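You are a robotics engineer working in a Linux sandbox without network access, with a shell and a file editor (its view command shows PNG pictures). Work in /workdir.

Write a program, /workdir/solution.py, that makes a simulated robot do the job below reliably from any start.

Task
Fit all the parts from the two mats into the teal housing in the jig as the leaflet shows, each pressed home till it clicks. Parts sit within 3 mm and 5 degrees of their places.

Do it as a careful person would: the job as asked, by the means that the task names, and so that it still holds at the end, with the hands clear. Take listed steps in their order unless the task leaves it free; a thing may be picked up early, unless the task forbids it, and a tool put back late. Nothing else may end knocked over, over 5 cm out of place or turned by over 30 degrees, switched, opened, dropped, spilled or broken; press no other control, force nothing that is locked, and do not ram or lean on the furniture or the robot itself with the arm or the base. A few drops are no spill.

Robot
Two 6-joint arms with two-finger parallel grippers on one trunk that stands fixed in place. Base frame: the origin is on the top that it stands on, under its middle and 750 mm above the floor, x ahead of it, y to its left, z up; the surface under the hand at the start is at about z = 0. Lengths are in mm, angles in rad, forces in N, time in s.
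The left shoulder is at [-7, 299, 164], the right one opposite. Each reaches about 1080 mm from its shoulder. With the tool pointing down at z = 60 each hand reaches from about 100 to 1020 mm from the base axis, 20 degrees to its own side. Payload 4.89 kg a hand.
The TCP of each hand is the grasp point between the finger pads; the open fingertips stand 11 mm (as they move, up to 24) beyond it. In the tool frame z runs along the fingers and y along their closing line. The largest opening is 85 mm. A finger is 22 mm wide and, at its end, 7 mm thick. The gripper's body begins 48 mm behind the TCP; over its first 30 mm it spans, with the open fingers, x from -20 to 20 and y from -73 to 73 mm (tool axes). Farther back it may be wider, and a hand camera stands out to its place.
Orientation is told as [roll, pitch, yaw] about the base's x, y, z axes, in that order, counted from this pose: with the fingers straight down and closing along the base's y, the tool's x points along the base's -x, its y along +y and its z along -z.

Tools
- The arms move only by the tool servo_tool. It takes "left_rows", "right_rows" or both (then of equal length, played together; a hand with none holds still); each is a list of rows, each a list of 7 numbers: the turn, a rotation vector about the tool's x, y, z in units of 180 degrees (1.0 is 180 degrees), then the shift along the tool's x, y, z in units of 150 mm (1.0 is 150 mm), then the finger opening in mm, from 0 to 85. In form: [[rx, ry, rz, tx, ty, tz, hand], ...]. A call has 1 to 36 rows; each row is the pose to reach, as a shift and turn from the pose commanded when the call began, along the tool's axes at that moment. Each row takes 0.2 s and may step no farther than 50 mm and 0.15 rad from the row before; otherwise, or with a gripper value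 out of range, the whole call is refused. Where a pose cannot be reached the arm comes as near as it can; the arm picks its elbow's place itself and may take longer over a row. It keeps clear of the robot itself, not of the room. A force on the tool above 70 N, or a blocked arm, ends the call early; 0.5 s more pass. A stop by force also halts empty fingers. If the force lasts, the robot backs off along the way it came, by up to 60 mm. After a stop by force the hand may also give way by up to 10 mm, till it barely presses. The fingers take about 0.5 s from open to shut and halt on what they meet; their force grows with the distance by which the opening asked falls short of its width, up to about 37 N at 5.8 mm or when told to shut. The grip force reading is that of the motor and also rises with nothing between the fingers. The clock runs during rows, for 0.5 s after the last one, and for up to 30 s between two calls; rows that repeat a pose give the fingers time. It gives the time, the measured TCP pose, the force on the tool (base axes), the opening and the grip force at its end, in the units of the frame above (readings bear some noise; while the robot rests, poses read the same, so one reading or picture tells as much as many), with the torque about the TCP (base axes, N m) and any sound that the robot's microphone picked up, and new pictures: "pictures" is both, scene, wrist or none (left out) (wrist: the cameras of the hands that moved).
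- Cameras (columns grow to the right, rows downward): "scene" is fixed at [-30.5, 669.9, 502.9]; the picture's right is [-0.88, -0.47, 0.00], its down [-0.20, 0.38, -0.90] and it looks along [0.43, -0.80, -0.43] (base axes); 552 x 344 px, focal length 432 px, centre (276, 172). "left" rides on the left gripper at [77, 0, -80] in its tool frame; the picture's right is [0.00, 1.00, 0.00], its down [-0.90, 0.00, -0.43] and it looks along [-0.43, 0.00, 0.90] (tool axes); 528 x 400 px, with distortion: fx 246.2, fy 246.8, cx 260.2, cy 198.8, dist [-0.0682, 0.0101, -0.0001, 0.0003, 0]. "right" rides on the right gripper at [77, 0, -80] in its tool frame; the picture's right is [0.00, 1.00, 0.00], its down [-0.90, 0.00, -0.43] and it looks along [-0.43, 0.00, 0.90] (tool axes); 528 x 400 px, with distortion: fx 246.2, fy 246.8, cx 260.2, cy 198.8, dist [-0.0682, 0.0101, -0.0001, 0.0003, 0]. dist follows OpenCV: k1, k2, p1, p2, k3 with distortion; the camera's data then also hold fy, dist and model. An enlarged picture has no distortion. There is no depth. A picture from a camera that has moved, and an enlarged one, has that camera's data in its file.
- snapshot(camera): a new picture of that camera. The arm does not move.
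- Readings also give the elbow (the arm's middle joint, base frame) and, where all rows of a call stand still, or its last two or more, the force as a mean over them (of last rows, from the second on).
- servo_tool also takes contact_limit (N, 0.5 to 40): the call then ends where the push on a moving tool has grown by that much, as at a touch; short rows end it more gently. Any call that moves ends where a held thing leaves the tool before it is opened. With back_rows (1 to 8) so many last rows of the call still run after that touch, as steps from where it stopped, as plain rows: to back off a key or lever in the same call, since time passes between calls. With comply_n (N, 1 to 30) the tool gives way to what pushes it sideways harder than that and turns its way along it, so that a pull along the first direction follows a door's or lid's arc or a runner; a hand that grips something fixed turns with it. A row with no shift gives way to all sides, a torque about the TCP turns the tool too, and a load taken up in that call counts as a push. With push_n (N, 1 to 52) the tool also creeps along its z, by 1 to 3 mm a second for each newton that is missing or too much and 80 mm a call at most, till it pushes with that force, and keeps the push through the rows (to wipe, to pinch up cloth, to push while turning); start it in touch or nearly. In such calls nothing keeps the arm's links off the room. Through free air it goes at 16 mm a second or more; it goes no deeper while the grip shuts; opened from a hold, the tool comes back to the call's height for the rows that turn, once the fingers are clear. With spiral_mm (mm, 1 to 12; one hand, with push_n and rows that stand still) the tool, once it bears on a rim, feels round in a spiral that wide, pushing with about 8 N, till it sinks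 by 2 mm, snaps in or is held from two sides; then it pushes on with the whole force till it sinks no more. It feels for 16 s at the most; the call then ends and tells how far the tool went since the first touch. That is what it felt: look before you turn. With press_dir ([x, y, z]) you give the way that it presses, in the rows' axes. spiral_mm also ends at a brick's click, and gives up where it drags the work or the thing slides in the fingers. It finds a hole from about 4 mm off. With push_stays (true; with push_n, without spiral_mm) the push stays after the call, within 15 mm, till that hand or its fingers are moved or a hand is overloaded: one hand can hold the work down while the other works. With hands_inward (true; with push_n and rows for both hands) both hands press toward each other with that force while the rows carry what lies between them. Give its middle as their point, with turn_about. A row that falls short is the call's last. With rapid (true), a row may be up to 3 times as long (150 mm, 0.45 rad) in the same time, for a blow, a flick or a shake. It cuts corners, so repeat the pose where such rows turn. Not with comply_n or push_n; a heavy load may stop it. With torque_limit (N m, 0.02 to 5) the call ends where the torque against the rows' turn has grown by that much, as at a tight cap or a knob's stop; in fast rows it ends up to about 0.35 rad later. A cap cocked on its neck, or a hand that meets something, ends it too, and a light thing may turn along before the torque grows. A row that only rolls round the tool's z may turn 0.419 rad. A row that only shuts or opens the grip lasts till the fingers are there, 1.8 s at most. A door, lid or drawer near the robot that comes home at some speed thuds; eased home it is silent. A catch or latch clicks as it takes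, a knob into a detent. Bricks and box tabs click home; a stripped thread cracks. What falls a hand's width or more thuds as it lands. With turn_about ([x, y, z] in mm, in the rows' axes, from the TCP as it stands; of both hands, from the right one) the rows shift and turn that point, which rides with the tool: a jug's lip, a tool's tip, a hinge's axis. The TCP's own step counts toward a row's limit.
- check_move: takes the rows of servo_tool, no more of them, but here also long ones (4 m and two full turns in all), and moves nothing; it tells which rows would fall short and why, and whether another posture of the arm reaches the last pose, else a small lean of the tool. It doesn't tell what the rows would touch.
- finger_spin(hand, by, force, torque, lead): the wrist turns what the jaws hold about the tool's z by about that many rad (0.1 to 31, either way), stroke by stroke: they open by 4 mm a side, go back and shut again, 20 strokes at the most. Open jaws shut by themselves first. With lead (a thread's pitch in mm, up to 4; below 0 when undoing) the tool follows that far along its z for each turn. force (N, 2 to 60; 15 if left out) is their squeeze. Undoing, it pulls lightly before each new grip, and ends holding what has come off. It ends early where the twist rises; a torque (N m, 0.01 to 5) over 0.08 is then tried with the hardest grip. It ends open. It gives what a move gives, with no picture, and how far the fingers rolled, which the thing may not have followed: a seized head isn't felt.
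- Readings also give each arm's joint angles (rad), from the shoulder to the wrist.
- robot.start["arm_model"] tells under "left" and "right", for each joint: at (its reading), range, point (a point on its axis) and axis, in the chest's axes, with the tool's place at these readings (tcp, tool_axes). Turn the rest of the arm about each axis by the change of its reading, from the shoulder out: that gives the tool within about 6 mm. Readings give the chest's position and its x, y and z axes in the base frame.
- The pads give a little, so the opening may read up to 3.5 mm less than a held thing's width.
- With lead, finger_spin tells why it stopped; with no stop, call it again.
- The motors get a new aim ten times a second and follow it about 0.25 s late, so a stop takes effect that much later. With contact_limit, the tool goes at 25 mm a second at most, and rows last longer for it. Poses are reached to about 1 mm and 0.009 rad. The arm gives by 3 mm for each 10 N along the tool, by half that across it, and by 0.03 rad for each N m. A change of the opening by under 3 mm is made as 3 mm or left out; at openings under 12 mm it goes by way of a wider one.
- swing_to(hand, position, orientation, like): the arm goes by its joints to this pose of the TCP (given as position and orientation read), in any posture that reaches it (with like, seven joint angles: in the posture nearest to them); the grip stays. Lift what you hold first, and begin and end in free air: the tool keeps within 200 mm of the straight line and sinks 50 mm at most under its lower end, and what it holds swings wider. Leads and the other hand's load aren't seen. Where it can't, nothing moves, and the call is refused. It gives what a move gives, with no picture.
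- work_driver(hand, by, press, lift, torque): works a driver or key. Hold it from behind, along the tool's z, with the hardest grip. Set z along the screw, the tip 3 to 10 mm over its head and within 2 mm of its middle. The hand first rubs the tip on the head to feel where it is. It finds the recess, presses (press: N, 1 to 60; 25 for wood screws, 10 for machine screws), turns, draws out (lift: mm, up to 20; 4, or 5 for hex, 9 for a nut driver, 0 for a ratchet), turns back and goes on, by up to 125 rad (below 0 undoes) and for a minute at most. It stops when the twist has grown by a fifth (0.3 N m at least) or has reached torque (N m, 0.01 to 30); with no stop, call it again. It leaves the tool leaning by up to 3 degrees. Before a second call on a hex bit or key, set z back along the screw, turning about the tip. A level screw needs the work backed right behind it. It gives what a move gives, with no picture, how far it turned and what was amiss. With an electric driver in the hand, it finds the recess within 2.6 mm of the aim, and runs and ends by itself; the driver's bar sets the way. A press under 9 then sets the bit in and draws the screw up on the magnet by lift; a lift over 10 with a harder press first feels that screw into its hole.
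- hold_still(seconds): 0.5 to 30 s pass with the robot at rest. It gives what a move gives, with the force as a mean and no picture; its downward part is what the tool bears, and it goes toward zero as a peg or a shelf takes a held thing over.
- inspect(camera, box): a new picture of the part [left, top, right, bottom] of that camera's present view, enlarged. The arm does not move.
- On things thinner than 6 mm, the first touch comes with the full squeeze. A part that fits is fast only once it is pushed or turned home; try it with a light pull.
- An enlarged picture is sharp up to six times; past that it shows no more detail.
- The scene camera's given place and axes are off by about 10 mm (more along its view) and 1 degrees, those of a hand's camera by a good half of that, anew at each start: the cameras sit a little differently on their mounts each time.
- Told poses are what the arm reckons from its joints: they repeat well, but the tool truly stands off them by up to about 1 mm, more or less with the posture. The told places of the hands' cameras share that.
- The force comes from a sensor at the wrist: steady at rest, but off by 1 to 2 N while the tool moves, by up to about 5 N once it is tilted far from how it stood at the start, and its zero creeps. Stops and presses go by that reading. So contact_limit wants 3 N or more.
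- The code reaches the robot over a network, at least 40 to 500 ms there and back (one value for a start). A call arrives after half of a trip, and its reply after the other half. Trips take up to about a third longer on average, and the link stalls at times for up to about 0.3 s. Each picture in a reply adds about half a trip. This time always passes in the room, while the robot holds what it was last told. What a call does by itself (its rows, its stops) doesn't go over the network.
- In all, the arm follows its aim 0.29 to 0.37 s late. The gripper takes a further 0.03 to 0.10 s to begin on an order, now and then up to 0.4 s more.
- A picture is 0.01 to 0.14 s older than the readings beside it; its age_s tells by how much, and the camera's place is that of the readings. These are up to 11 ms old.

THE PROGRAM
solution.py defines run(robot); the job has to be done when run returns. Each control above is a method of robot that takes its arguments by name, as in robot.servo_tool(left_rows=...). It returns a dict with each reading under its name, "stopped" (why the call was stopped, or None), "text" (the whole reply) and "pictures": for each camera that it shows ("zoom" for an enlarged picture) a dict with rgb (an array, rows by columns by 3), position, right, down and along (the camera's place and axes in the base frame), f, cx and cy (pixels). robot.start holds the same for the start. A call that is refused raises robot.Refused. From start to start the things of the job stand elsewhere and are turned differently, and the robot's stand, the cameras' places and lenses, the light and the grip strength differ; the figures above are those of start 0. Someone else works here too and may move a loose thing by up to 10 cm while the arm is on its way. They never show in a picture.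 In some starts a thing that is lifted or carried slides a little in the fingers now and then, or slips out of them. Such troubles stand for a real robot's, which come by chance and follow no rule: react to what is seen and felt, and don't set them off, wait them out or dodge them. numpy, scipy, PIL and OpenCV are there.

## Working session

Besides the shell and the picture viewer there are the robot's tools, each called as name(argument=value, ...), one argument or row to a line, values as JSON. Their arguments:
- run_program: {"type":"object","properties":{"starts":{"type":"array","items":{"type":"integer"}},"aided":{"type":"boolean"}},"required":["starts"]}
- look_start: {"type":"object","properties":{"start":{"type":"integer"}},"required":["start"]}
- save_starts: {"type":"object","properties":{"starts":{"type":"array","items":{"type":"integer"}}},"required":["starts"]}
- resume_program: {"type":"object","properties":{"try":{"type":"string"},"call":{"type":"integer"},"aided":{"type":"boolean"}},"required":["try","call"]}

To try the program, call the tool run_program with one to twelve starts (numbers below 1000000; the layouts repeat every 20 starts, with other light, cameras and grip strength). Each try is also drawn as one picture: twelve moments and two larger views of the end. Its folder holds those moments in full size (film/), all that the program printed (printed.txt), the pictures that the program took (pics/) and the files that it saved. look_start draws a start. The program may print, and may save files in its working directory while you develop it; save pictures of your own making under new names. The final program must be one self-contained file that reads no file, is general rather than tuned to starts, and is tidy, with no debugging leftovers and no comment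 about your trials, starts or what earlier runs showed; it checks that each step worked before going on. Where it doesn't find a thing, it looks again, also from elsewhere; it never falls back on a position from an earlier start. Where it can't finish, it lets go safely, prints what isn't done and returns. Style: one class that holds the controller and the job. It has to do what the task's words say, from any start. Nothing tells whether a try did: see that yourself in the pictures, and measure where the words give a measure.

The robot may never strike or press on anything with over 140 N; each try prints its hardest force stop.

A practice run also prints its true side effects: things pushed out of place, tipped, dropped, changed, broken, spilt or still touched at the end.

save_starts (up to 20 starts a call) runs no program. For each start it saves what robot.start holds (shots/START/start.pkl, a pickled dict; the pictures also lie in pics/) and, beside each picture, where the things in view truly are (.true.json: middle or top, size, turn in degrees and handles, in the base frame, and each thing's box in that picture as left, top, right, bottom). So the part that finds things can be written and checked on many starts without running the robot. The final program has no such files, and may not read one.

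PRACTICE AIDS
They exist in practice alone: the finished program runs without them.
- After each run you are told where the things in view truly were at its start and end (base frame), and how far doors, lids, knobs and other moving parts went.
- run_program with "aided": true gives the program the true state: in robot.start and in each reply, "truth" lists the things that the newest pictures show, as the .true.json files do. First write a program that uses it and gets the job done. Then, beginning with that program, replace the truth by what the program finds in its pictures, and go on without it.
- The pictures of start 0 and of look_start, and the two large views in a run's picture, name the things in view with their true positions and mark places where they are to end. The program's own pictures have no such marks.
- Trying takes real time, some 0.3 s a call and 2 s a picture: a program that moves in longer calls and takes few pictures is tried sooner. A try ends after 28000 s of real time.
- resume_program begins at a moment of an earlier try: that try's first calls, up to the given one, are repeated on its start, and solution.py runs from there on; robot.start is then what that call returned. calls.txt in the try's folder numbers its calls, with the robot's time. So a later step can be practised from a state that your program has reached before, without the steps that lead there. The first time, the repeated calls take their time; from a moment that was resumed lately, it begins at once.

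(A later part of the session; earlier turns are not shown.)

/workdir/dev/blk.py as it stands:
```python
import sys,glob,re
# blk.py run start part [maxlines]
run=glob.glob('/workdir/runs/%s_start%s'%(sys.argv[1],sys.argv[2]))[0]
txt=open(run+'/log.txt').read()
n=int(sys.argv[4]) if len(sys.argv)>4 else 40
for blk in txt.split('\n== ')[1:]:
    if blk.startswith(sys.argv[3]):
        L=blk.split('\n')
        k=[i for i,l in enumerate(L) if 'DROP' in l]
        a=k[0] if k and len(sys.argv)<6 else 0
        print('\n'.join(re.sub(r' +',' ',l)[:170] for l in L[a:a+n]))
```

run_program(
  starts=[0,1,2,3,4,5,6,7,8,9,10,11],
)

```text
start 0: the program ran to its end; ended at 1072 s after 574 calls; force stops 0; side effects: none; picture: runs/049_start0/film.png
truly, at the start (base frame, mm): main camera middle [362.0, 87.0, 15.0], turned -91.0 degrees; wide-angle camera middle [362.0, 141.0, 14.0], turned -91.0 degrees; earpiece speaker middle [363.0, 193.0, 14.0], turned -91.0 degrees; selfie camera middle [363.0, 241.0, 14.0], turned -91.0 degrees; headphone socket middle [285.0, 244.0, 14.0], turned -91.0 degrees; mainboard middle [388.0, -229.0, 13.0], turned -88.0 degrees; battery pack middle [274.0, 98.0, 14.0], turned -91.0 degrees; side key module middle [304.0, -264.0, 13.0], turned -88.0 degrees; aerial module middle [306.0, -312.0, 13.0], turned -88.0 degrees; buzzer motor middle [178.0, 145.0, 13.0], turned -91.0 degrees; loudspeaker middle [178.0, 89.0, 14.0], turned -91.0 degrees; charging board middle [198.0, -237.0, 14.0], turned -88.0 degrees; card reader middle [391.0, -296.0, 12.0], turned -88.0 degrees; shield can middle [393.0, -350.0, 12.0], turned -88.0 degrees; charging coil middle [285.0, 182.0, 12.0], turned -91.0 degrees; link board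 middle [292.0, -217.0, 12.0], turned -88.0 degrees
truly, at the end (base frame, mm): main camera middle [362.0, 87.0, 15.0], turned -91.0 degrees; wide-angle camera middle [354.0, -46.0, 15.0], turned -91.0 degrees; earpiece speaker middle [363.0, 193.0, 14.0], turned -91.0 degrees; selfie camera middle [363.0, 241.0, 14.0], turned -91.0 degrees; headphone socket middle [377.0, -99.0, 14.0], turned -90.0 degrees; mainboard middle [388.0, -229.0, 13.0], turned -88.0 degrees; battery pack middle [274.0, 98.0, 14.0], turned -91.0 degrees; side key module middle [319.0, -97.0, 13.0], turned -90.0 degrees; aerial module middle [306.0, -312.0, 13.0], turned -88.0 degrees; buzzer motor middle [178.0, 145.0, 13.0], turned -91.0 degrees; loudspeaker middle [178.0, 89.0, 14.0], turned -91.0 degrees; charging board middle [198.0, -237.0, 14.0], turned -88.0 degrees; card reader middle [391.0, -296.0, 12.0], turned -88.0 degrees; shield can middle [393.0, -350.0, 12.0], turned -88.0 degrees; charging coil middle [303.0, -63.0, 12.0], turned -90.0 degrees; link board middle [292.0, -217.0, 12.0], turned -88.0 degrees

start 1: the program ran to its end; ended at 1028 s after 437 calls; force stops 0; side effects: none; picture: runs/049_start1/film.png
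truly, at the start (base frame, mm): main camera middle [416.0, 91.0, 15.0], turned -92.0 degrees; wide-angle camera middle [418.0, 145.0, 14.0], turned -92.0 degrees; earpiece speaker middle [419.0, 197.0, 14.0], turned -92.0 degrees; selfie camera middle [421.0, 245.0, 14.0], turned -92.0 degrees; headphone socket middle [343.0, 249.0, 14.0], turned -92.0 degrees; mainboard middle [416.0, -244.0, 13.0], turned -89.0 degrees; battery pack middle [328.0, 104.0, 14.0], turned -92.0 degrees; side key module middle [331.0, -279.0, 13.0], turned -89.0 degrees; aerial module middle [332.0, -327.0, 13.0], turned -89.0 degrees; buzzer motor middle [234.0, 153.0, 13.0], turned -92.0 degrees; loudspeaker middle [232.0, 97.0, 14.0], turned -92.0 degrees; charging board middle [226.0, -249.0, 14.0], turned -89.0 degrees; card reader middle [418.0, -312.0, 12.0], turned -89.0 degrees; shield can middle [419.0, -366.0, 12.0], turned -89.0 degrees; charging coil middle [341.0, 188.0, 12.0], turned -92.0 degrees; link board middle [320.0, -231.0, 12.0], turned -89.0 degrees
truly, at the end (base frame, mm): earpiece speaker middle [92.0, 12.0, 3.0], turned -139.0 degrees; selfie camera middle [421.0, 245.0, 14.0], turned -92.0 degrees; charging board middle [245.0, -85.0, 14.0], turned -91.0 degrees; parts mat middle [326.0, 166.0, 6.0], turned -92.0 degrees; teal housing middle [308.0, -70.0, 15.0], turned -90.0 degrees; scuffed housing middle [473.0, -70.0, 5.0], turned 3.0 degrees; parts mat middle [326.0, -311.0, 6.0], turned -89.0 degrees

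start 2: the program ran to its end; ended at 1088 s after 660 calls; force stops 0; side effects: none; picture: runs/049_start2/film.png
truly, at the start (base frame, mm): main camera middle [414.0, 160.0, 15.0], turned -80.0 degrees; wide-angle camera middle [405.0, 213.0, 14.0], turned -80.0 degrees; earpiece speaker middle [396.0, 265.0, 14.0], turned -80.0 degrees; selfie camera middle [388.0, 312.0, 14.0], turned -80.0 degrees; mainboard middle [351.0, -163.0, 13.0], turned -82.0 degrees; battery pack middle [325.0, 155.0, 14.0], turned -80.0 degrees; side key module middle [270.0, -206.0, 13.0], turned -82.0 degrees; aerial module middle [276.0, -254.0, 13.0], turned -82.0 degrees; buzzer motor middle [223.0, 185.0, 13.0], turned -80.0 degrees; loudspeaker middle [232.0, 130.0, 14.0], turned -80.0 degrees; card reader middle [360.0, -231.0, 12.0], turned -82.0 degrees; shield can middle [367.0, -284.0, 12.0], turned -82.0 degrees; charging coil middle [321.0, 240.0, 12.0], turned -80.0 degrees; link board middle [254.0, -160.0, 12.0], turned -82.0 degrees; long cover plate middle [210.0, 262.0, 12.0], turned -80.0 degrees; leaflet middle [614.0, -20.0, 133.0], turned -90.0 degrees
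truly, at the end (base frame, mm): main camera middle [375.0, 4.0, 15.0], turned -90.0 degrees; wide-angle camera middle [405.0, 213.0, 14.0], turned -80.0 degrees; earpiece speaker middle [396.0, 265.0, 14.0], turned -80.0 degrees; selfie camera middle [388.0, 312.0, 14.0], turned -80.0 degrees; mainboard middle [351.0, -163.0, 13.0], turned -82.0 degrees; battery pack middle [325.0, 155.0, 14.0], turned -80.0 degrees; side key module middle [270.0, -206.0, 13.0], turned -82.0 degrees; aerial module middle [276.0, -254.0, 13.0], turned -82.0 degrees; buzzer motor middle [255.0, 5.0, 14.0], turned -90.0 degrees; loudspeaker middle [232.0, 130.0, 14.0], turned -80.0 degrees; charging board middle [163.0, -188.0, 14.0], turned -82.0 degrees; card reader middle [360.0, -231.0, 12.0], turned -82.0 degrees; link board middle [300.0, -47.0, 18.0], turned -96.0 degrees; short cover plate middle [180.0, -269.0, 12.0], turned -82.0 degrees; long cover plate middle [210.0, 262.0, 12.0], turned -80.0 degrees; teal housing middle [308.0, -20.0, 15.0], turned -90.0 degrees

start 3: the program ran to its end; ended at 1170 s after 758 calls; force stops 0; side effects: none; picture: runs/049_start3/film.png
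truly, at the start (base frame, mm): main camera middle [390.0, 18.0, 15.0], turned -95.0 degrees; wide-angle camera middle [395.0, 71.0, 14.0], turned -95.0 degrees; earpiece speaker middle [400.0, 123.0, 14.0], turned -95.0 degrees; selfie camera middle [404.0, 171.0, 14.0], turned -95.0 degrees; headphone socket middle [327.0, 180.0, 14.0], turned -95.0 degrees; mainboard middle [386.0, -297.0, 13.0], turned -100.0 degrees; battery pack middle [303.0, 36.0, 14.0], turned -95.0 degrees; side key module middle [296.0, -313.0, 13.0], turned -100.0 degrees; aerial module middle [287.0, -361.0, 13.0], turned -100.0 degrees; buzzer motor middle [212.0, 90.0, 13.0], turned -95.0 degrees; loudspeaker middle [207.0, 35.0, 14.0], turned -95.0 degrees; charging board middle [199.0, -264.0, 14.0], turned -100.0 degrees; card reader middle [374.0, -364.0, 12.0], turned -100.0 degrees; shield can middle [365.0, -417.0, 12.0], turned -100.0 degrees; charging coil middle [321.0, 118.0, 12.0], turned -95.0 degrees; link board middle [295.0, -264.0, 12.0], turned -100.0 degrees
truly, at the end (base frame, mm): main camera middle [390.0, 18.0, 15.0], turned -95.0 degrees; wide-angle camera middle [395.0, 71.0, 14.0], turned -95.0 degrees; earpiece speaker middle [400.0, 123.0, 14.0], turned -95.0 degrees; selfie camera middle [380.0, -136.0, 14.0], turned -90.0 degrees; headphone socket middle [327.0, 180.0, 14.0], turned -95.0 degrees; mainboard middle [354.0, -131.0, 13.0], turned -90.0 degrees; battery pack middle [301.0, -112.0, 14.0], turned -90.0 degrees; side key module middle [296.0, -313.0, 13.0], turned -100.0 degrees; aerial module middle [281.0, -148.0, 13.0], turned -90.0 degrees; buzzer motor middle [212.0, 90.0, 13.0], turned -95.0 degrees; loudspeaker middle [207.0,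 35.0, 14.0], turned -95.0 degrees; charging board middle [199.0, -264.0, 14.0], turned -100.0 degrees; card reader middle [374.0, -364.0, 12.0], turned -100.0 degrees; shield can middle [365.0, -417.0, 12.0], turned -100.0 degrees; charging coil middle [321.0, 118.0, 12.0], turned -95.0 degrees; link board middle [295.0, -264.0, 12.0], turned -100.0 degrees

start 4: the program ran to its end; ended at 1282 s after 675 calls; force stops 0; side effects: none; picture: runs/049_start4/film.png
truly, at the start (base frame, mm): main camera middle [395.0, 87.0, 15.0], turned -86.0 degrees; wide-angle camera middle [392.0, 141.0, 14.0], turned -86.0 degrees; earpiece speaker middle [389.0, 193.0, 14.0], turned -86.0 degrees; selfie camera middle [386.0, 241.0, 14.0], turned -86.0 degrees; headphone socket middle [308.0, 238.0, 14.0], turned -86.0 degrees; mainboard middle [402.0, -221.0, 13.0], turned -91.0 degrees; battery pack middle [307.0, 91.0, 14.0], turned -86.0 degrees; side key module middle [315.0, -251.0, 13.0], turned -91.0 degrees; aerial module middle [314.0, -299.0, 13.0], turned -91.0 degrees; buzzer motor middle [208.0, 131.0, 13.0], turned -86.0 degrees; loudspeaker middle [211.0, 76.0, 14.0], turned -86.0 degrees; charging board middle [212.0, -216.0, 14.0], turned -91.0 degrees; card reader middle [400.0, -289.0, 12.0], turned -91.0 degrees; shield can middle [399.0, -343.0, 12.0], turned -91.0 degrees; charging coil middle [311.0, 176.0, 12.0], turned -86.0 degrees; link board middle [307.0, -203.0, 12.0], turned -91.0 degrees
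truly, at the end (base frame, mm): main camera middle [395.0, 87.0, 15.0], turned -86.0 degrees; wide-angle camera middle [354.0, -46.0, 15.0], turned -90.0 degrees; earpiece speaker middle [389.0, 193.0, 14.0], turned -86.0 degrees; selfie camera middle [386.0, 241.0, 14.0], turned -86.0 degrees; headphone socket middle [378.0, -99.0, 14.0], turned -91.0 degrees; mainboard middle [402.0, -221.0, 13.0], turned -91.0 degrees; battery pack middle [307.0, 91.0, 14.0], turned -86.0 degrees; side key module middle [319.0, -98.0, 13.0], turned -91.0 degrees; buzzer motor middle [208.0, 131.0, 13.0], turned -86.0 degrees; loudspeaker middle [211.0, 76.0, 14.0], turned -86.0 degrees; charging board middle [212.0, -216.0, 14.0], turned -91.0 degrees; card reader middle [400.0, -289.0, 12.0], turned -91.0 degrees; charging coil middle [304.0, -62.0, 12.0], turned -90.0 degrees; link board middle [307.0, -203.0, 12.0], turned -91.0 degrees; short cover plate middle [216.0, -298.0, 12.0], turned -91.0 degrees; long cover plate middle [203.0, 209.0, 12.0], turned -86.0 degrees

start 5: the program ran to its end; ended at 821 s after 387 calls; force stops 0; side effects: none; picture: runs/049_start5/film.png
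truly, at the start (base frame, mm): mainboard middle [420.0, -237.0, 13.0], turned -85.0 degrees; battery pack middle [270.0, 107.0, 14.0], turned -61.0 degrees; side key module middle [338.0, -277.0, 13.0], turned -85.0 degrees; aerial module middle [342.0, -325.0, 13.0], turned -85.0 degrees; loudspeaker middle [190.0, 52.0, 14.0], turned -61.0 degrees; charging board middle [231.0, -254.0, 14.0], turned -85.0 degrees; card reader middle [427.0, -305.0, 12.0], turned -85.0 degrees; shield can middle [431.0, -359.0, 12.0], turned -85.0 degrees; charging coil middle [237.0, 185.0, 12.0], turned -61.0 degrees; link board middle [323.0, -230.0, 12.0], turned -85.0 degrees; short cover plate middle [244.0, -335.0, 12.0], turned -85.0 degrees; long cover plate middle [125.0, 169.0, 12.0], turned -61.0 degrees; leaflet middle [614.0, -70.0, 133.0], turned -90.0 degrees; scuffed housing middle [473.0, -70.0, 5.0], turned 3.0 degrees; parts mat middle [335.0, -309.0, 6.0], turned -85.0 degrees; parts mat middle [328.0, -680.0, 6.0], turned -90.0 degrees
truly, at the end (base frame, mm): wide-angle camera middle [354.0, -46.0, 15.0], turned -90.0 degrees; headphone socket middle [378.0, -99.0, 14.0], turned -90.0 degrees; mainboard middle [420.0, -237.0, 13.0], turned -85.0 degrees; battery pack middle [270.0, 107.0, 14.0], turned -61.0 degrees; side key module middle [319.0, -98.0, 13.0], turned -90.0 degrees; loudspeaker middle [190.0, 52.0, 14.0], turned -61.0 degrees; charging board middle [231.0, -254.0, 14.0], turned -85.0 degrees; charging coil middle [303.0, -63.0, 12.0], turned -89.0 degrees; short cover plate middle [244.0, -335.0, 12.0], turned -85.0 degrees; long cover plate middle [125.0, 169.0, 12.0], turned -61.0 degrees; teal housing middle [308.0, -70.0, 15.0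], turned -90.0 degrees; scuffed housing middle [473.0, -70.0, 5.0], turned 3.0 degrees; parts mat middle [236.0, 159.0, 6.0], turned -61.0 degrees; parts mat middle [335.0, -309.0, 6.0], turned -85.0 degrees; leaflet middle [614.0, -70.0, 133.0], turned -90.0 degrees

start 6: the program ran to its end; ended at 596 s after 356 calls; force stops 0; side effects: none; picture: runs/049_start6/film.png
truly, at the start (base frame, mm): main camera middle [422.0, 193.0, 15.0], turned -95.0 degrees; wide-angle camera middle [427.0, 246.0, 14.0], turned -95.0 degrees; earpiece speaker middle [431.0, 298.0, 14.0], turned -95.0 degrees; selfie camera middle [434.0, 346.0, 14.0], turned -95.0 degrees; headphone socket middle [357.0, 354.0, 14.0], turned -95.0 degrees; mainboard middle [359.0, -129.0, 13.0], turned -106.0 degrees; battery pack middle [335.0, 209.0, 14.0], turned -95.0 degrees; side key module middle [267.0, -136.0, 13.0], turned -106.0 degrees; aerial module middle [254.0, -182.0, 13.0], turned -106.0 degrees; buzzer motor middle [243.0, 263.0, 13.0], turned -95.0 degrees; loudspeaker middle [239.0, 207.0, 14.0], turned -95.0 degrees; charging board middle [176.0, -76.0, 14.0], turned -106.0 degrees; charging coil middle [352.0, 292.0, 12.0], turned -95.0 degrees; link board middle [271.0, -87.0, 12.0], turned -106.0 degrees; long cover plate middle [249.0, 341.0, 12.0], turned -95.0 degrees; leaflet middle [614.0, 30.0, 133.0], turned -90.0 degrees
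truly, at the end (base frame, mm): main camera middle [422.0, 193.0, 15.0], turned -95.0 degrees; wide-angle camera middle [427.0, 246.0, 14.0], turned -95.0 degrees; earpiece speaker middle [431.0, 298.0, 14.0], turned -95.0 degrees; selfie camera middle [434.0, 346.0, 14.0], turned -95.0 degrees; headphone socket middle [357.0, 354.0, 14.0], turned -95.0 degrees; mainboard middle [359.0, -129.0, 13.0], turned -106.0 degrees; battery pack middle [335.0, 209.0, 14.0], turned -95.0 degrees; side key module middle [267.0, -136.0, 13.0], turned -106.0 degrees; buzzer motor middle [243.0, 263.0, 13.0], turned -95.0 degrees; loudspeaker middle [239.0, 207.0, 14.0], turned -95.0 degrees; charging board middle [143.0, 43.0, 3.0], turned 9.0 degrees; charging coil middle [352.0, 292.0, 12.0], turned -95.0 degrees; link board middle [271.0, -87.0, 12.0], turned -106.0 degrees; short cover plate middle [159.0, -157.0, 12.0], turned -106.0 degrees; long cover plate middle [249.0, 341.0, 12.0], turned -95.0 degrees; teal housing middle [308.0, 30.0, 15.0], turned -90.0 degrees

start 7: the program ran to its end; ended at 910 s after 492 calls; force stops 0; side effects: none; picture: runs/049_start7/film.png
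truly, at the start (base frame, mm): main camera middle [397.0, 161.0, 15.0], turned -93.0 degrees; wide-angle camera middle [401.0, 215.0, 14.0], turned -93.0 degrees; earpiece speaker middle [404.0, 267.0, 14.0], turned -93.0 degrees; selfie camera middle [407.0, 315.0, 14.0], turned -93.0 degrees; headphone socket middle [329.0, 322.0, 14.0], turned -93.0 degrees; mainboard middle [347.0, -153.0, 13.0], turned -99.0 degrees; battery pack middle [310.0, 177.0, 14.0], turned -93.0 degrees; side key module middle [257.0, -172.0, 13.0], turned -99.0 degrees; aerial module middle [250.0, -219.0, 13.0], turned -99.0 degrees; buzzer motor middle [217.0, 228.0, 13.0], turned -93.0 degrees; loudspeaker middle [214.0, 173.0, 14.0], turned -93.0 degrees; charging board middle [159.0, -125.0, 14.0], turned -99.0 degrees; card reader middle [337.0, -220.0, 12.0], turned -99.0 degrees; shield can middle [329.0, -274.0, 12.0], turned -99.0 degrees; charging coil middle [325.0, 260.0, 12.0], turned -93.0 degrees; link board middle [254.0, -123.0, 12.0], turned -99.0 degrees
truly, at the end (base frame, mm): main camera middle [375.0, 54.0, 15.0], turned -89.0 degrees; wide-angle camera middle [401.0, 215.0, 14.0], turned -93.0 degrees; earpiece speaker middle [404.0, 267.0, 14.0], turned -93.0 degrees; selfie camera middle [407.0, 315.0, 14.0], turned -93.0 degrees; mainboard middle [347.0, -153.0, 13.0], turned -99.0 degrees; battery pack middle [310.0, 177.0, 14.0], turned -93.0 degrees; side key module middle [257.0, -172.0, 13.0], turned -99.0 degrees; buzzer motor middle [255.0, 55.0, 14.0], turned -90.0 degrees; loudspeaker middle [214.0, 173.0, 14.0], turned -93.0 degrees; charging board middle [159.0, -125.0, 14.0], turned -99.0 degrees; card reader middle [337.0, -220.0,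 12.0], turned -99.0 degrees; shield can middle [353.0, 15.0, 13.0], turned -90.0 degrees; charging coil middle [325.0, 260.0, 12.0], turned -93.0 degrees; link board middle [301.0, 2.0, 18.0], turned -96.0 degrees; short cover plate middle [153.0, -207.0, 12.0], turned -99.0 degrees; long cover plate middle [222.0, 306.0, 12.0], turned -93.0 degrees

start 8: the program ran to its end; ended at 899 s after 519 calls; force stops 0; side effects: none; picture: runs/049_start8/film.png
truly, at the start (base frame, mm): main camera middle [375.0, 175.0, 15.0], turned -96.0 degrees; wide-angle camera middle [381.0, 229.0, 14.0], turned -96.0 degrees; earpiece speaker middle [387.0, 280.0, 14.0], turned -96.0 degrees; selfie camera middle [392.0, 328.0, 14.0], turned -96.0 degrees; headphone socket middle [315.0, 339.0, 14.0], turned -96.0 degrees; mainboard middle [453.0, -142.0, 13.0], turned -87.0 degrees; battery pack middle [289.0, 195.0, 14.0], turned -96.0 degrees; side key module middle [369.0, -179.0, 13.0], turned -87.0 degrees; aerial module middle [372.0, -227.0, 13.0], turned -87.0 degrees; buzzer motor middle [198.0, 251.0, 13.0], turned -96.0 degrees; loudspeaker middle [192.0, 196.0, 14.0], turned -96.0 degrees; charging board middle [263.0, -153.0, 14.0], turned -87.0 degrees; card reader middle [457.0, -210.0, 12.0], turned -87.0 degrees; shield can middle [460.0, -264.0, 12.0], turned -87.0 degrees; charging coil middle [308.0, 277.0, 12.0], turned -96.0 degrees; link board middle [356.0, -132.0, 12.0], turned -87.0 degrees
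truly, at the end (base frame, mm): main camera middle [375.0, 54.0, 15.0], turned -89.0 degrees; wide-angle camera middle [381.0, 229.0, 14.0], turned -96.0 degrees; earpiece speaker middle [387.0, 280.0, 14.0], turned -96.0 degrees; selfie camera middle [392.0, 328.0, 14.0], turned -96.0 degrees; headphone socket middle [315.0, 339.0, 14.0], turned -96.0 degrees; mainboard middle [453.0, -142.0, 13.0], turned -87.0 degrees; battery pack middle [289.0, 195.0, 14.0], turned -96.0 degrees; buzzer motor middle [255.0, 55.0, 14.0], turned -91.0 degrees; loudspeaker middle [192.0, 196.0, 14.0], turned -96.0 degrees; charging board middle [263.0, -153.0, 14.0], turned -87.0 degrees; shield can middle [353.0, 14.0, 13.0], turned -91.0 degrees; charging coil middle [308.0, 277.0, 12.0], turned -96.0 degrees; link board middle [300.0, 3.0, 18.0], turned -84.0 degrees; short cover plate middle [274.0, -235.0, 12.0], turned -87.0 degrees; long cover plate middle [207.0, 329.0, 12.0], turned -96.0 degrees; teal housing middle [308.0, 30.0, 15.0], turned -90.0 degrees

start 9: the program ran to its end; ended at 655 s after 355 calls; force stops 0; side effects: none; picture: runs/049_start9/film.png
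truly, at the start (base frame, mm): main camera middle [436.0, 135.0, 15.0], turned -75.0 degrees; wide-angle camera middle [422.0, 187.0, 14.0], turned -75.0 degrees; earpiece speaker middle [409.0, 237.0, 14.0], turned -75.0 degrees; selfie camera middle [396.0, 284.0, 14.0], turned -75.0 degrees; mainboard middle [407.0, -230.0, 13.0], turned -80.0 degrees; battery pack middle [349.0, 121.0, 14.0], turned -75.0 degrees; side key module middle [328.0, -277.0, 13.0], turned -80.0 degrees; aerial module middle [337.0, -324.0, 13.0], turned -80.0 degrees; loudspeaker middle [259.0, 87.0, 14.0], turned -75.0 degrees; charging board middle [220.0, -264.0, 14.0], turned -80.0 degrees; card reader middle [419.0, -297.0, 12.0], turned -80.0 degrees; shield can middle [429.0, -350.0, 12.0], turned -80.0 degrees; charging coil middle [336.0, 205.0, 12.0], turned -75.0 degrees; link board middle [309.0, -232.0, 12.0], turned -80.0 degrees; short cover plate middle [240.0, -344.0, 12.0], turned -80.0 degrees; leaflet middle [614.0, -70.0, 133.0], turned -90.0 degrees
truly, at the end (base frame, mm): main camera middle [436.0, 135.0, 15.0], turned -75.0 degrees; wide-angle camera middle [422.0, 187.0, 14.0], turned -75.0 degrees; earpiece speaker middle [409.0, 237.0, 14.0], turned -75.0 degrees; selfie camera middle [396.0, 284.0, 14.0], turned -75.0 degrees; mainboard middle [407.0, -230.0, 13.0], turned -80.0 degrees; battery pack middle [349.0, 121.0, 14.0], turned -75.0 degrees; side key module middle [328.0, -277.0, 13.0], turned -80.0 degrees; aerial module middle [337.0, -324.0, 13.0], turned -80.0 degrees; loudspeaker middle [259.0, 87.0, 14.0], turned -75.0 degrees; charging board middle [146.0, 13.0, 20.0], turned -101.0 degrees; card reader middle [419.0, -297.0, 12.0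], turned -80.0 degrees; shield can middle [429.0, -350.0, 12.0], turned -80.0 degrees; charging coil middle [336.0, 205.0, 12.0], turned -75.0 degrees; link board middle [309.0, -232.0, 12.0], turned -80.0 degrees; short cover plate middle [240.0, -344.0, 12.0], turned -80.0 degrees; long cover plate middle [224.0, 216.0, 12.0], turned -75.0 degrees

start 10: the program ran to its end; ended at 970 s after 652 calls; force stops 0; side effects: none; picture: runs/049_start10/film.png
truly, at the start (base frame, mm): main camera middle [360.0, 50.0, 15.0], turned -78.0 degrees; mainboard middle [387.0, -283.0, 13.0], turned -74.0 degrees; battery pack middle [272.0, 41.0, 14.0], turned -78.0 degrees; side key module middle [313.0, -338.0, 13.0], turned -74.0 degrees; aerial module middle [327.0, -384.0, 13.0], turned -74.0 degrees; loudspeaker middle [180.0, 11.0, 14.0], turned -78.0 degrees; charging board middle [205.0, -336.0, 14.0], turned -74.0 degrees; card reader middle [406.0, -348.0, 12.0], turned -74.0 degrees; shield can middle [421.0, -400.0, 12.0], turned -74.0 degrees; charging coil middle [264.0, 125.0, 12.0], turned -78.0 degrees; link board middle [290.0, -294.0, 12.0], turned -74.0 degrees; short cover plate middle [233.0, -413.0, 12.0], turned -74.0 degrees; long cover plate middle [152.0, 142.0, 12.0], turned -78.0 degrees; leaflet middle [614.0, -120.0, 133.0], turned -90.0 degrees; scuffed housing middle [473.0, -120.0, 5.0], turned 3.0 degrees; teal housing middle [308.0, -120.0, 15.0], turned -90.0 degrees
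truly, at the end (base frame, mm): main camera middle [360.0, 50.0, 15.0], turned -78.0 degrees; mainboard middle [387.0, -283.0, 13.0], turned -74.0 degrees; battery pack middle [272.0, 41.0, 14.0], turned -78.0 degrees; side key module middle [313.0, -338.0, 13.0], turned -74.0 degrees; aerial module middle [327.0, -384.0, 13.0], turned -74.0 degrees; loudspeaker middle [239.0, -97.0, 14.0], turned -90.0 degrees; charging board middle [245.0, -134.0, 14.0], turned -90.0 degrees; card reader middle [120.0, -115.0, 1.0], turned 32.0 degrees; shield can middle [421.0, -400.0, 12.0], turned -74.0 degrees; charging coil middle [264.0, 125.0, 12.0], turned -78.0 degrees; link board middle [290.0, -294.0, 12.0], turned -74.0 degrees; short cover plate middle [233.0, -413.0, 12.0], turned -74.0 degrees; long cover plate middle [152.0, 142.0, 12.0], turned -78.0 degrees; teal housing middle [308.0, -120.0, 15.0], turned -90.0 degrees; parts mat middle [255.0, 101.0, 6.0], turned -78.0 degrees; parts mat middle [317.0, -370.0, 6.0], turned -74.0 degrees

start 11: the program ran to its end; ended at 272 s after 155 calls; force stops 0; side effects: none; picture: runs/049_start11/film.png
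truly, at the start (base frame, mm): mainboard middle [344.0, -153.0, 13.0], turned -99.0 degrees; battery pack middle [318.0, 216.0, 14.0], turned -91.0 degrees; charging board middle [157.0, -124.0, 14.0], turned -99.0 degrees; charging coil middle [329.0, 300.0, 12.0], turned -91.0 degrees; link board middle [252.0, -123.0, 12.0], turned -99.0 degrees; short cover plate middle [150.0, -206.0, 12.0], turned -99.0 degrees; long cover plate middle [224.0, 342.0, 12.0], turned -91.0 degrees; leaflet middle [614.0, 30.0, 133.0], turned -90.0 degrees; scuffed housing middle [473.0, 30.0, 5.0], turned 3.0 degrees; parts mat middle [315.0, 279.0, 6.0], turned -91.0 degrees; teal housing middle [308.0, 30.0, 15.0], turned -90.0 degrees
truly, at the end (base frame, mm): mainboard middle [76.0, 56.0, 2.0], turned -8.0 degrees; battery pack middle [318.0, 216.0, 14.0], turned -91.0 degrees; buzzer motor middle [223.0, 264.0, 13.0], turned -91.0 degrees; loudspeaker middle [222.0, 208.0, 14.0], turned -91.0 degrees; charging board middle [157.0, -124.0, 14.0], turned -99.0 degrees; charging coil middle [329.0, 300.0, 12.0], turned -91.0 degrees; link board middle [252.0, -123.0, 12.0], turned -99.0 degrees; short cover plate middle [150.0, -206.0, 12.0], turned -99.0 degrees; long cover plate middle [224.0, 342.0, 12.0], turned -91.0 degrees; teal housing middle [308.0, 30.0, 15.0], turned -90.0 degrees; parts mat middle [315.0, 279.0, 6.0], turned -91.0 degrees; scuffed housing middle [473.0, 30.0, 5.0], turned 3.0 degrees
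```

```bash
cd /workdir; cp dev/final_048.py solution.py; cat runs/049*/log.txt | grep RESULT | awk '{print $NF}' | sort | uniq -c; python3 dev/drops.py 049 | cut -c1-460
```

```text
      5 False
     33 True
## uns/049_start0
## uns/049_start1
  earpiece  @277,-67c222 |P.58 L1#54 BACK A.62 z0.6 w18 b4.3 g17.9/27 AS31 |P.37 L1 BACK A.00 z0.9 w10 b5.7 g9.9/25 AS32 |P.35 L1 BACK A.00 z0.6 w10 b5.3 g9.9/26 AS32 |P.39 L1 BACK A.00 z1.1 w10 b5.5 g9.9/26 AS32 |P.36 L1 BACK A.00 z0.6 w10 b5.0 g9.9/27 AS32 |P.39 L1 BACK A.00 z0.9 w10 b5.6 g9.9/27 AS31 |P.36 L1 BACK A.00 z0.4 w10 b5.0 g9.9/26 AS31
## ns/049_start10
  card reader  @164,-57c363 |P.32 L.97#76 BACK A.00 z0.3 w16 b3.4 g15.9/18 AS32 |P.31 L1 BACK A.90 z-0.1 w17 b3.0 g16.7/17 AS32 |P.27 L.88 SIDE A.94 z-0.2 w16 b12.8 g16.7/23 AS32 |P.32 L.93 BACK A.90 z0.7 w16 b3.7 g15.9/17 AS32 |P.30 L.75 L.94 SIDE A.73 z-0.1 w16 b12.3 g15.9/17 AS32 |P.33 L.97 BACK A.93 z0.5 w16 b2.4 g15.9/17 AS32 |P.32 L.93 BACK A.90 z1.3 w17 b-38.2
## ns/049_start11
  mainboard  @162,143c123 |P.22 L1#37 BACK A.09 |P.22 |P.24 |P |P |P |P |P |P |P |P |P |P |P
## uns/049_start2
## uns/049_start3
## uns/049_start4
## uns/049_start5
## uns/049_start6
  charging board  @152,189c121 |P.33 L.02#37 |P.35 L.95 BACK A.00 z1.2 w39 b5.9 g38.9/20 AS32 |P.67 L.93 BACK A.00 z0.4 w39 b4.3 g38.9/21 AS32 |P.32 L1 BACK A.77 z0.8 w39 b4.8 g39.2/20 AS32 |P.66 L.98 BACK A.98 z-0.1 w28 b3.9 g28.0/25 AS32 |P.31 L1 BACK A.00 z1.7 w39 b6.1 g39.2/21 AS32 |P.64 L.93 BACK A.00 z0.4 w39 b4.7 g38.9/21 AS32 |P.31 L1 BACK A.77 z0.4 w39 b4.6 g38.9/21 AS31
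## uns/049_start7
## uns/049_start8
## uns/049_start9
  charging board  @155,-178c121 |P.36 L1#37 BACK A.98 z1.5 w28 b5.4 g28.1/11 AS32 |P.68 L1 BACK A.98 z0.3 w28 b4.0 g28.1/13 AS32 |P.34 L1 BACK A.98 z1.3 w28 b5.5 g28.1/12 LEFT AS75 |P.36 L1 BACK A.00 z1.2 w28 b5.7 g28.1/12 AS32 |P.30 L.88 SIDE |P.31 L.69 L.69 L.81 SIDE A.58 |P.31 L.73 L.73 L.73 L.85 SIDE A.42
```

```bash
cd /workdir; python3 dev/blk.py 049 1 earpiece 200 all | grep -v "peaks\|settle\|cost\|  bare" | cut -c1-140 | sed -n 8,62p; python3 dev/blk.py 049 10 'card reader' 200 all | grep  "grasp\|aside\|again\|found" | cut -c1-140
```

```text
 ! c220 stopped in row 15 (left hand): the held thing left the tool; the commanded {}
 aside [272.9 -45.9 64.2] -85.60 34.93 c221
 DROP [277.8 -67.9 106.5] c222
 bare 0.59(319,-5)[10. 18. 5.] 0.46(213,-63)[18. 5. 10.] 0.45(213,-45)[18. 5. 10.] 0.41(229,-35)[10. 5. 18.]
 look #54 c235 1.00 [320.79 -5.28 5. ] deg[-0.5 1.6 81.7]
 found back
 again #55 c240 0.62 [320.77 -4.72 4.98] deg[-0.6 0.5 81.5]
 support 0.61 -0.02 0.34 0.00
 grasp [ 2.48 0. 22.04] deg[ 0. -17.2 0. ] 18.00
 bite 4.31 False -0.70
 grip 17.90 27.60 [-0.4, 1.1, -0.6] c244
 aside [127. 43.4 31.8] 81.84 65.96 c250
 bare 0.73(126,69)[10. 18. 5.] 0.44(124,68)[18. 5. 10.] 0.44(126,72)[10. 5. 18.] 0.43(125,60)[10. 5. 18.]
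 look #60 c264 1.00 [126.44 69.89 5.52] deg[ 0.3 -0.4 -0.9]
 found back
 again #61 c271 1.00 [126.49 70.83 5.28] deg[ 0.3 0.1 -1. ]
 support 0.92 -0.37 0.20 0.00
 grasp [-0. -8.61 19.41] deg[ 26.9 -26.9 87. ] 10.00
 ! c273 stopped in row 12 (left hand): the force on the tool changed by as much as {}
 bite 5.68 True 0.80
 grip 9.90 25.20 [-0.1, 1.4, 3.9] c275
 aside [ 146.6 -136.4 32.1] -81.02 65.85 c281
 bare 0.68(138,-88)[10. 18. 5.] 0.39(136,-90)[18. 5. 10.] 0.39(138,-85)[10. 5. 18.] 0.38(140,-97)[10. 5. 18.]
 look #66 c295 1.00 [138.97 -88.55 5.17] deg[-0.8 -0.1 9.6]
 found back
 again #67 c302 1.00 [138.93 -89.57 4.97] deg[-0.4 0.1 9.6]
 support 0.63 -0.04 0.20 0.00
 grasp [ 0. 8.61 19.41] deg[-26.9 -26.9 -87. ] 10.00
 ! c304 stopped in row 12 (right hand): the force on the tool changed by as much as {}
 bite 5.35 True 0.10
 grip 9.90 26.60 [-0.6, 0.5, 2.9] c306
 aside [127.2 43.5 32.2] 81.58 66.01 c312
 bare 0.71(120,0)[10. 18. 5.] 0.46(122,1)[18. 5. 10.] 0.40(121,9)[10. 5. 18.] 0.40(119,-3)[10. 5. 18.]
 look #72 c326 1.00 [120. 0.56 5.32] deg[-0.1 0. -8.7]
 found back
 again #73 c331 1.00 [120. -0.41 5.48] deg[-0.3 -0.1 -8.6]
 support 1.15 -0.60 0.21 0.00
 grasp [ 0. 8.61 19.41] deg[-26.9 -26.9 -87. ] 10.00
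 ! c333 stopped in row 12 (left hand): the force on the tool changed by as much as {}
 bite 5.55 True 1.30
 grip 9.90 26.20 [0.7, -0.7, 4.3] c335
 aside [ 147.3 -136.8 32.3] -81.06 65.81 c341
 bare 0.70(139,-93)[10. 18. 5.] 0.41(137,-95)[18. 5. 10.] 0.41(137,-90)[10. 5. 18.] 0.40(141,-100)[10. 5. 18.]
 look #78 c355 1.00 [139.52 -93.56 4.96] deg[-1. -0. 17.6]
 found back
 again #79 c362 1.00 [139.76 -94.42 4.97] deg[-0.3 -0.1 17.6]
 support 0.57 0.02 0.20 0.00
 grasp [ 0. 8.61 19.41] deg[-26.9 -26.9 -87. ] 10.00
 ! c364 stopped in row 12 (right hand): the force on the tool changed by as much as {}
 bite 5.01 True 0.10
 grip 9.90 27.10 [0.2, -0.4, 2.8] c366
 aside [127.2 43.1 32.4] 81.81 65.89 c372
 bare 0.72(120,0)[10. 18. 5.] 0.48(122,1)[18. 5. 10.] 0.41(121,0)[10. 5. 18.] 0.40(121,9)[10. 5. 18.]
 look #84 c386 1.00 [120.31 0.64 5.44] deg[-1.4 0.5 -7.7]
 found back
 again #71 c348 0.94 [ 405.77 -348.14 13.82] deg[-0.2 0.2 16.4]
 grasp [ 0. 8.6 19.4] deg[-26.9 -26.9 -87. ] 16.00
 aside [154.2 -92.1 31.8] 74.03 66.00 c362
 found back
 again #77 c379 1.00 [ 150.46 -104.4 3.17] deg[ -1.2 0.3 -16.3]
 grasp [ 0. 3.65 22.78] deg[-26.9 -26.9 -87. ] 16.00
 aside [154.3 -92.4 32. ] 33.72 65.89 c394
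 found back
 again #83 c447 0.90 [ 123.78 -112.87 3.08] deg[ 0.1 -0.1 -56. ]
 grasp [-3.22 0. 21.27] deg[ 0. -25.8 0. ] 17.00
 aside [154.3 -92.1 32.4] 74.03 66.01 c457
 found side
 again #89 c504 0.94 [ 147.53 -114.7 16.99] deg[ -0.5 -0.5 -14.3]
 grasp [ 0. 8.6 11.3] deg[-26.9 -26.9 -87. ] 16.00
 aside [154.6 -91.9 32. ] 74.09 65.89 c514
 found back
 again #95 c529 0.90 [ 149.58 -112.5 3.2 ] deg[ 8.6 6. 74.4]
 grasp [ 0. 8.6 19.4] deg[-26.9 -26.9 -87. ] 16.00
 aside [154.2 -92. 32.2] 74.31 65.89 c539
 found side
 again #102 c589 0.73 [ 146.54 -119.49 15.98] deg[ 0.1 0.3 -15.5]
 grasp [ 0. 8.6 11.3] deg[-26.9 -26.9 -87. ] 16.00
 aside [154.2 -92.5 32.5] 74.09 65.89 c599
 found back
 again #108 c616 0.93 [ 147.73 -115.19 1.67] deg[ 1.1 0.2 -16.5]
 grasp [ 0. 2. 23.91] deg[-26.9 -26.9 -87. ] 16.00
 aside [153.7 -92.4 32.9] 33.95 65.95 c634
 found back
 again #114 c649 0.90 [ 120.06 -116.12 4.41] deg[ 6.9 8.2 -55.6]
 grasp [-11.89 0. 17.12] deg[ 0. -34.4 0. ] 17.00
```

```bash
cd /workdir; python3 dev/drops.py 049 all | cut -c1-330 | sed 's/ A\.[0-9]* z[-0-9.]*//g; s/ b[-0-9.]* g[0-9./]*//g; s/ rel pre//'
```

```text
## uns/049_start0
  wide-angle camera OK @138,-138c120 |P.28 L.95#37 SIDE w14 AS32 |P.66 L1 TOP w14 rel L1 pre L1
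  headphone socket OK @142,-150c221 |P.50 L.80#54 SIDE w15 AS32 |P.44 L.91 BACK w8 AS32 |P.58 L1 SIDE w8 AS31 |P.78 L1 TOP w15 rel L1 pre L1
  side key OK @457,109c385 |P.43 L1#83 BACK w12 |P.46 L1 BACK w34 AS32 |P.76 L1 TOP w34 rel L.98 pre L1
  charging coil OK @139,-140c505 |P.31 L.90#106 BACK w44 AS32 |P.79 L1 TOP w44 rel
## uns/049_start1
  charging board OK @152,-172c119 |P.33 L1#37 BACK w39 AS32 |P.65 L.88 TOP w39 rel L.96 pre L.96
  earpiece  @277,-67c222 |P.58 L1#54 BACK w18 AS31 |P.37 L1 BACK w10 AS32 |P.35 L1 BACK w10 AS32 |P.39 L1 BACK w10 AS32 |P.36 L1 BACK w10 AS32 |P.39 L1 BACK w10 AS31 |P.36 L1 BACK w
## ns/049_start10
  charging board OK @160,-177c119 |P.35 L1#37 BACK w28 AS32 |P.71 L.97 TOP w39 rel L.94 pre L.94
  earpiece OK @161,-176c220 |P.85 L1#54 TOP w10 rel L.98 pre L1
  loudspeaker OK @161,-176c293 |P.87 L1#65 TOP w16 rel L.99 pre L.96
  card reader  @164,-57c363 |P.32 L.97#76 BACK w16 AS32 |P.31 L1 BACK w17 AS32 |P.27 L.88 SIDE w16 AS32 |P.32 L.93 BACK w16 AS32 |P.30 L.75 L.94 SIDE w16 AS32 |P.33 L.97 BACK w16 AS
## ns/049_start11
  mainboard  @162,143c123 |P.22 L1#37 BACK A.09 |P.22 |P.24 |P |P |P |P |P |P |P |P |P |P |P
## uns/049_start2
  main camera OK @157,-119c118 |P.34 L.81#37 BACK w18 AS31 |P.37 L.84 BACK w18 AS31 |P.34 L.79 SIDE w18 AS32 |P.66 L.95 TOP w18 rel L.99 pre L.96
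  buzzer OK @157,-119c300 |P.69 L.93#66 TOP w16 rel L1 pre L1
  shield can OK @154,169c373 |P.47 L1#77 BACK w20 AS32 |P.39 L.83 SIDE A.50 |P.37 L.94 SIDE w20 AS32 |P.75 L1 TOP w20 rel
  link board OK @153,169c583 |P.77 L.89#104 TOP w9 b-12.6 |P.72 L.89 TOP w9 b-8.1 |P.71 L.93 TOP w9 rel
## uns/049_start3
  mainboard OK @159,-30c118 |P.20 L1#37 BACK w26 AS32 |P.65 L1 TOP w26 rel L1 pre L1
  selfie camera OK @154,-181c218 |P.37 L.92#54 BACK w11 AS32 |P.67 L1 TOP w11 rel L1 pre L.98
  aerial OK @155,-182c323 |P.21 L.88#71 BACK w12 |P.21 L.74 L1 BACK w33 AS32 |P.21 L.92 SIDE w33 AS32 |P.61 L1 BACK w12 AS31 |P.19 L.71 L.96 SIDE w33 AS32 |P.66 L1 TOP w33 rel L1 pre 
  battery OK @154,-182c567 |P.23 L1#114 BACK w73 AS32 |P.68 L1 TOP w73 rel L1 pre L1
  long cover OK @155,-182c691 |P.53 L.93#131 BACK w20 AS35 |P.66 L.89 TOP w62 rel
## uns/049_start4
  wide-angle camera OK @153,-161c117 |P.33 L1#37 SIDE w14 AS32 |P.65 L1 TOP w14 rel L1 pre L1
  headphone socket OK @154,-161c284 |P.42 L1#54 BACK w8 AS32 |P.40 L.57 L.44 L.50 |P.64 L.36 L1 SIDE w8 AS31 |P.80 L1 TOP w8 rel L1 pre L.90
  side key OK @155,-20c461 |P.28 L1#85 BACK w12 AS32 |P.74 L.95 TOP w34 rel L.98 pre L.99
  charging coil OK @154,-161c566 |P.34 L.92#102 BACK w44 AS32 |P.33 L.88 BACK w44 AS32 |P.82 L1 TOP w44 rel
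## uns/049_start5
  wide-angle camera OK @158,-177c123 |P.60 L.99#37 TOP w14 rel L.96 pre L.96
  headphone socket OK @161,-37c190 |P.78 L1#48 TOP w8 rel L1 pre L1
  side key OK @161,-37c254 |P.76 L1#59 TOP w34 rel L.97 pre L.97
  charging coil OK @160,-177c329 |P.34 L.88#70 BACK w40 AS32 |P.81 L1 TOP w44 rel
## uns/049_start6
  charging board  @152,189c121 |P.33 L.02#37 |P.35 L.95 BACK w39 AS32 |P.67 L.93 BACK w39 AS32 |P.32 L1 BACK w39 AS32 |P.66 L.98 BACK w28 AS32 |P.31 L1 BACK w39 AS32 |P.64 L.93 BACK w39
## uns/049_start7
  main camera OK @443,-146c118 |P.66 L1#37 TOP w18 rel L.99 pre L.98
  buzzer OK @152,106c206 |P.69 L.91#51 TOP w10 rel L1 pre L1
  shield can OK @153,107c285 |P.40 L.67#62 L.94 SIDE w20 AS31 |P.56 L.79 BACK w12 AS32 |P.38 L1 SIDE w12 AS32 |P.76 L1 TOP w12 rel
  link board OK @153,106c428 |P.65 L1#90 BACK w9 AS54 |P.73 L1 TOP w9 rel
## uns/049_start8
  main camera OK @172,-161c118 |P.63 L.96#37 TOP w18 LEFT |P.89 L.98 TOP w18 rel L1 pre L1
  buzzer OK @152,128c219 |P.72 L.98#54 TOP w10 rel L1 pre L1
  shield can OK @152,129c288 |P.47 L1#65 BACK w12 AS32 |P.34 L.93 SIDE A.07 |P.35 L.79 SIDE A.07 |P.34 L.79 SIDE w12 AS32 |P.75 L1 TOP w12 rel
  link board OK @153,129c435 |P.72 L.98#98 TOP w9 |P.73 L.98 TOP w9 rel
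## uns/049_start9
  charging board  @155,-178c121 |P.36 L1#37 BACK w28 AS32 |P.68 L1 BACK w28 AS32 |P.34 L1 BACK w28 LEFT AS75 |P.36 L1 BACK w28 AS32 |P.30 L.88 SIDE |P.31 L.69 L.69 L.81 SIDE A.58 |P.31 L.73 L.73 L.73 L.85 SIDE A.42
```

```bash
cd /workdir; cat dev/lib.py | head -60; cat dev/face3.py | head -50
```

```text
import numpy as np, cv2, pickle, json
from scipy.spatial.transform import Rotation as Rot
np.set_printoptions(precision=2,suppress=True,linewidth=150)
R0=np.diag([-1.,1.,-1.])
def RPY(r=0,p=0,y=0): return Rot.from_euler('xyz',[r,p,y]).as_matrix()@R0
def tip(op): return float(np.interp(op,[0,12,20,30,40,55,70,85],[23.6,24.1,23.9,23.4,22.3,19.7,16,10.6]))
class B:
    def __init__(s,robot):
        s.r=robot; s.last=robot.start; s.n=0
        if 'left_position' not in s.last: s.last=robot.hold_still(seconds=.5)
        s.op={h:min(85.,s.last[h+'_opening']) for h in('left','right')}
    def pose(s,h): return np.array(s.last[h+'_position'],float),RPY(*s.last[h+'_orientation'])
    def rows(s,h,p,R,op,step=40,astep=.13):
        p0,Rr=s.pose(h)
        d=Rr.T@(np.array(p,float)-p0); rv=Rot.from_matrix(Rr.T@R).as_rotvec() if R is not None else np.zeros(3)
        n=int(max(1,np.ceil(np.linalg.norm(d)/step),np.ceil(np.linalg.norm(rv)/astep)))
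        return [[*(rv*k/n/np.pi),*(d*k/n/150),op] for k in range(1,n+1)]
    def go(s,h,p,R=None,op=None,step=40,hold=0,**kw):
        if op is None: op=s.op[h]
        rows=s.rows(h,p,R,op,step); rows+= [rows[-1]]*hold
        rows=[[float(v) for v in r] for r in rows]
        s.last=s.r.servo_tool(**{h+'_rows':rows},**kw)
        s.op[h]=op
        return s.last
    def rel(s,h,d,**kw): return s.go(h,s.pose(h)[0]+d,**kw)
    def fine(s,h,p,R,tol=.13,ztol=.35):
        p=np.array(p,float); s.go(h,p,R,hold=1); rng=np.random.default_rng(1)
        for i in range(80):
            q,Q=s.pose(h); e=q-p; a=Rot.from_matrix(Q.T@R).as_rotvec()
            if np.abs(e[:2]).max()<tol and abs(e[2])<ztol and np.abs(a).max()<.0055: break
            d=Q.T@(-e)*(.25 if np.abs(e).max()<.7 else .7); a=a*.4*(np.abs(a)>.005)
            w=Q.T@np.r_[rng.uniform(-1.5,1.5,2),rng.uniform(1,3)]
            rows=[[*(a/np.pi),*((d+w)/150),s.op[h]],[*(a/np.pi),*(d/150),s.op[h]]]
            s.last=s.r.servo_tool(**{h+'_rows':[[float(v) for v in r] for r in rows]})
        print('   fine',i,e,a*1000)
    def show(s,h,tag=''):
        l=s.last
        extra={k:v for k,v in l.items() if not k.startswith(('left','right','chest')) and k not in('text','clock','stopped','pictures','truth')}
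        print(tag,l['clock'],l[h+'_position'],l[h+'_orientation'],'F',l[h+'_contact_force'],'op',l[h+'_opening'],l[h+'_gripper_force'],'stop',(l['stopped'] or '')[:60],{k:v for k,v in extra.items() if not k.startswith('stopped')})
    def save(s,pic,name,h=None,truth=None):
        d=dict(pic)
        if h: d['tool']=s.pose(h); d['op']=s.last[h+'_opening']
        d['truth']=truth
        pickle.dump(d,open(name+'.pkl','wb'))
        cv2.imwrite(name+'.png',pic['rgb'][...,::-1])
    def snap(s,h,name):
        r=s.r.snapshot(camera=h); s.save(r['pictures'][h],name,h if h!='scene' else None,r.get('truth')); return r
    def zoom(s,h,box,name):
        r=s.r.inspect(camera=h,box=[int(b) for b in box]); s.save(r['pictures']['zoom'],name,h if h!='scene' else None,r.get('truth')); return r
    def zat(s,h,P,name,w=44):
        p,R=s.pose(h); q=R.T@(np.array(P)-p)-[77,0,-80]
        z=q@[-.43,0,.903]; u=260+246*q[1]/z; v=199+246*(q@[-.903,0,-.43])/z
        return s.zoom(h,[u-w,v-w*.757,u+w,v+w*.757],name)
exec(open('/workdir/dev/v.py').read())
A.dbg=lambda *a:None
def scans(run):
    st=pickle.load(open(run+'/state.pkl','rb')); A.jig=st['jig']; A.housings=st['housings']; A.offsets=st['offsets']; S=[]
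    for f in sorted(glob.glob(run+'/scan*.pkl')):
        o=pickle.load(open(f,'rb')); o.image=o.image.astype(np.float32); S.append(o)
    A.scans=S[:3]; return S[3:]
CASES=[(3,'mainboard',(150,-86)),(8,'mainboard',(142,26)),(1,'card reader',(132,-97)),(7,'shield can',(132,72)),(9,'battery',(139,-95)),(12,'long cover',(135,-104))]
if __name__=='__main__':
  tiles=[]
  for s,name,at in CASES:
    S=scans('/workdir/runs/038_start%d'%s); v=[x for x in S if x.extent<100][-1]; part=PT[name]
    uv=A.project(v,np.array([[*at,5.]]))[0].astype(int); im=np.pad(v.image,((200,200),(200,200),(0,0)))[uv[1]+50:uv[1]+350,uv[0]+50:uv[0]+350,::-1].astype(np.uint8); tiles.append(im)
    for face in part.faces:
        start=A.pose((*v.point[:2],11+face.size[2]))
        out=[]
        for score,pose in A.search(face.edges,v,start,v.extent,np.pi/2,15,420/v.extent):
            if np.hypot(*(pose[:2,3]-at))<25:
                spot=A.project(v,pose[None,:3,3])[0].astype(int)
                out.append('%.2f(%d,%d) col %s %s'%(score,*pose[:2,3],A.coloured(face,v,pose),v.image[spot[1],spot[0]]))
        print(s,name,face.size,out[:2])
  sheet(tiles,6)
```

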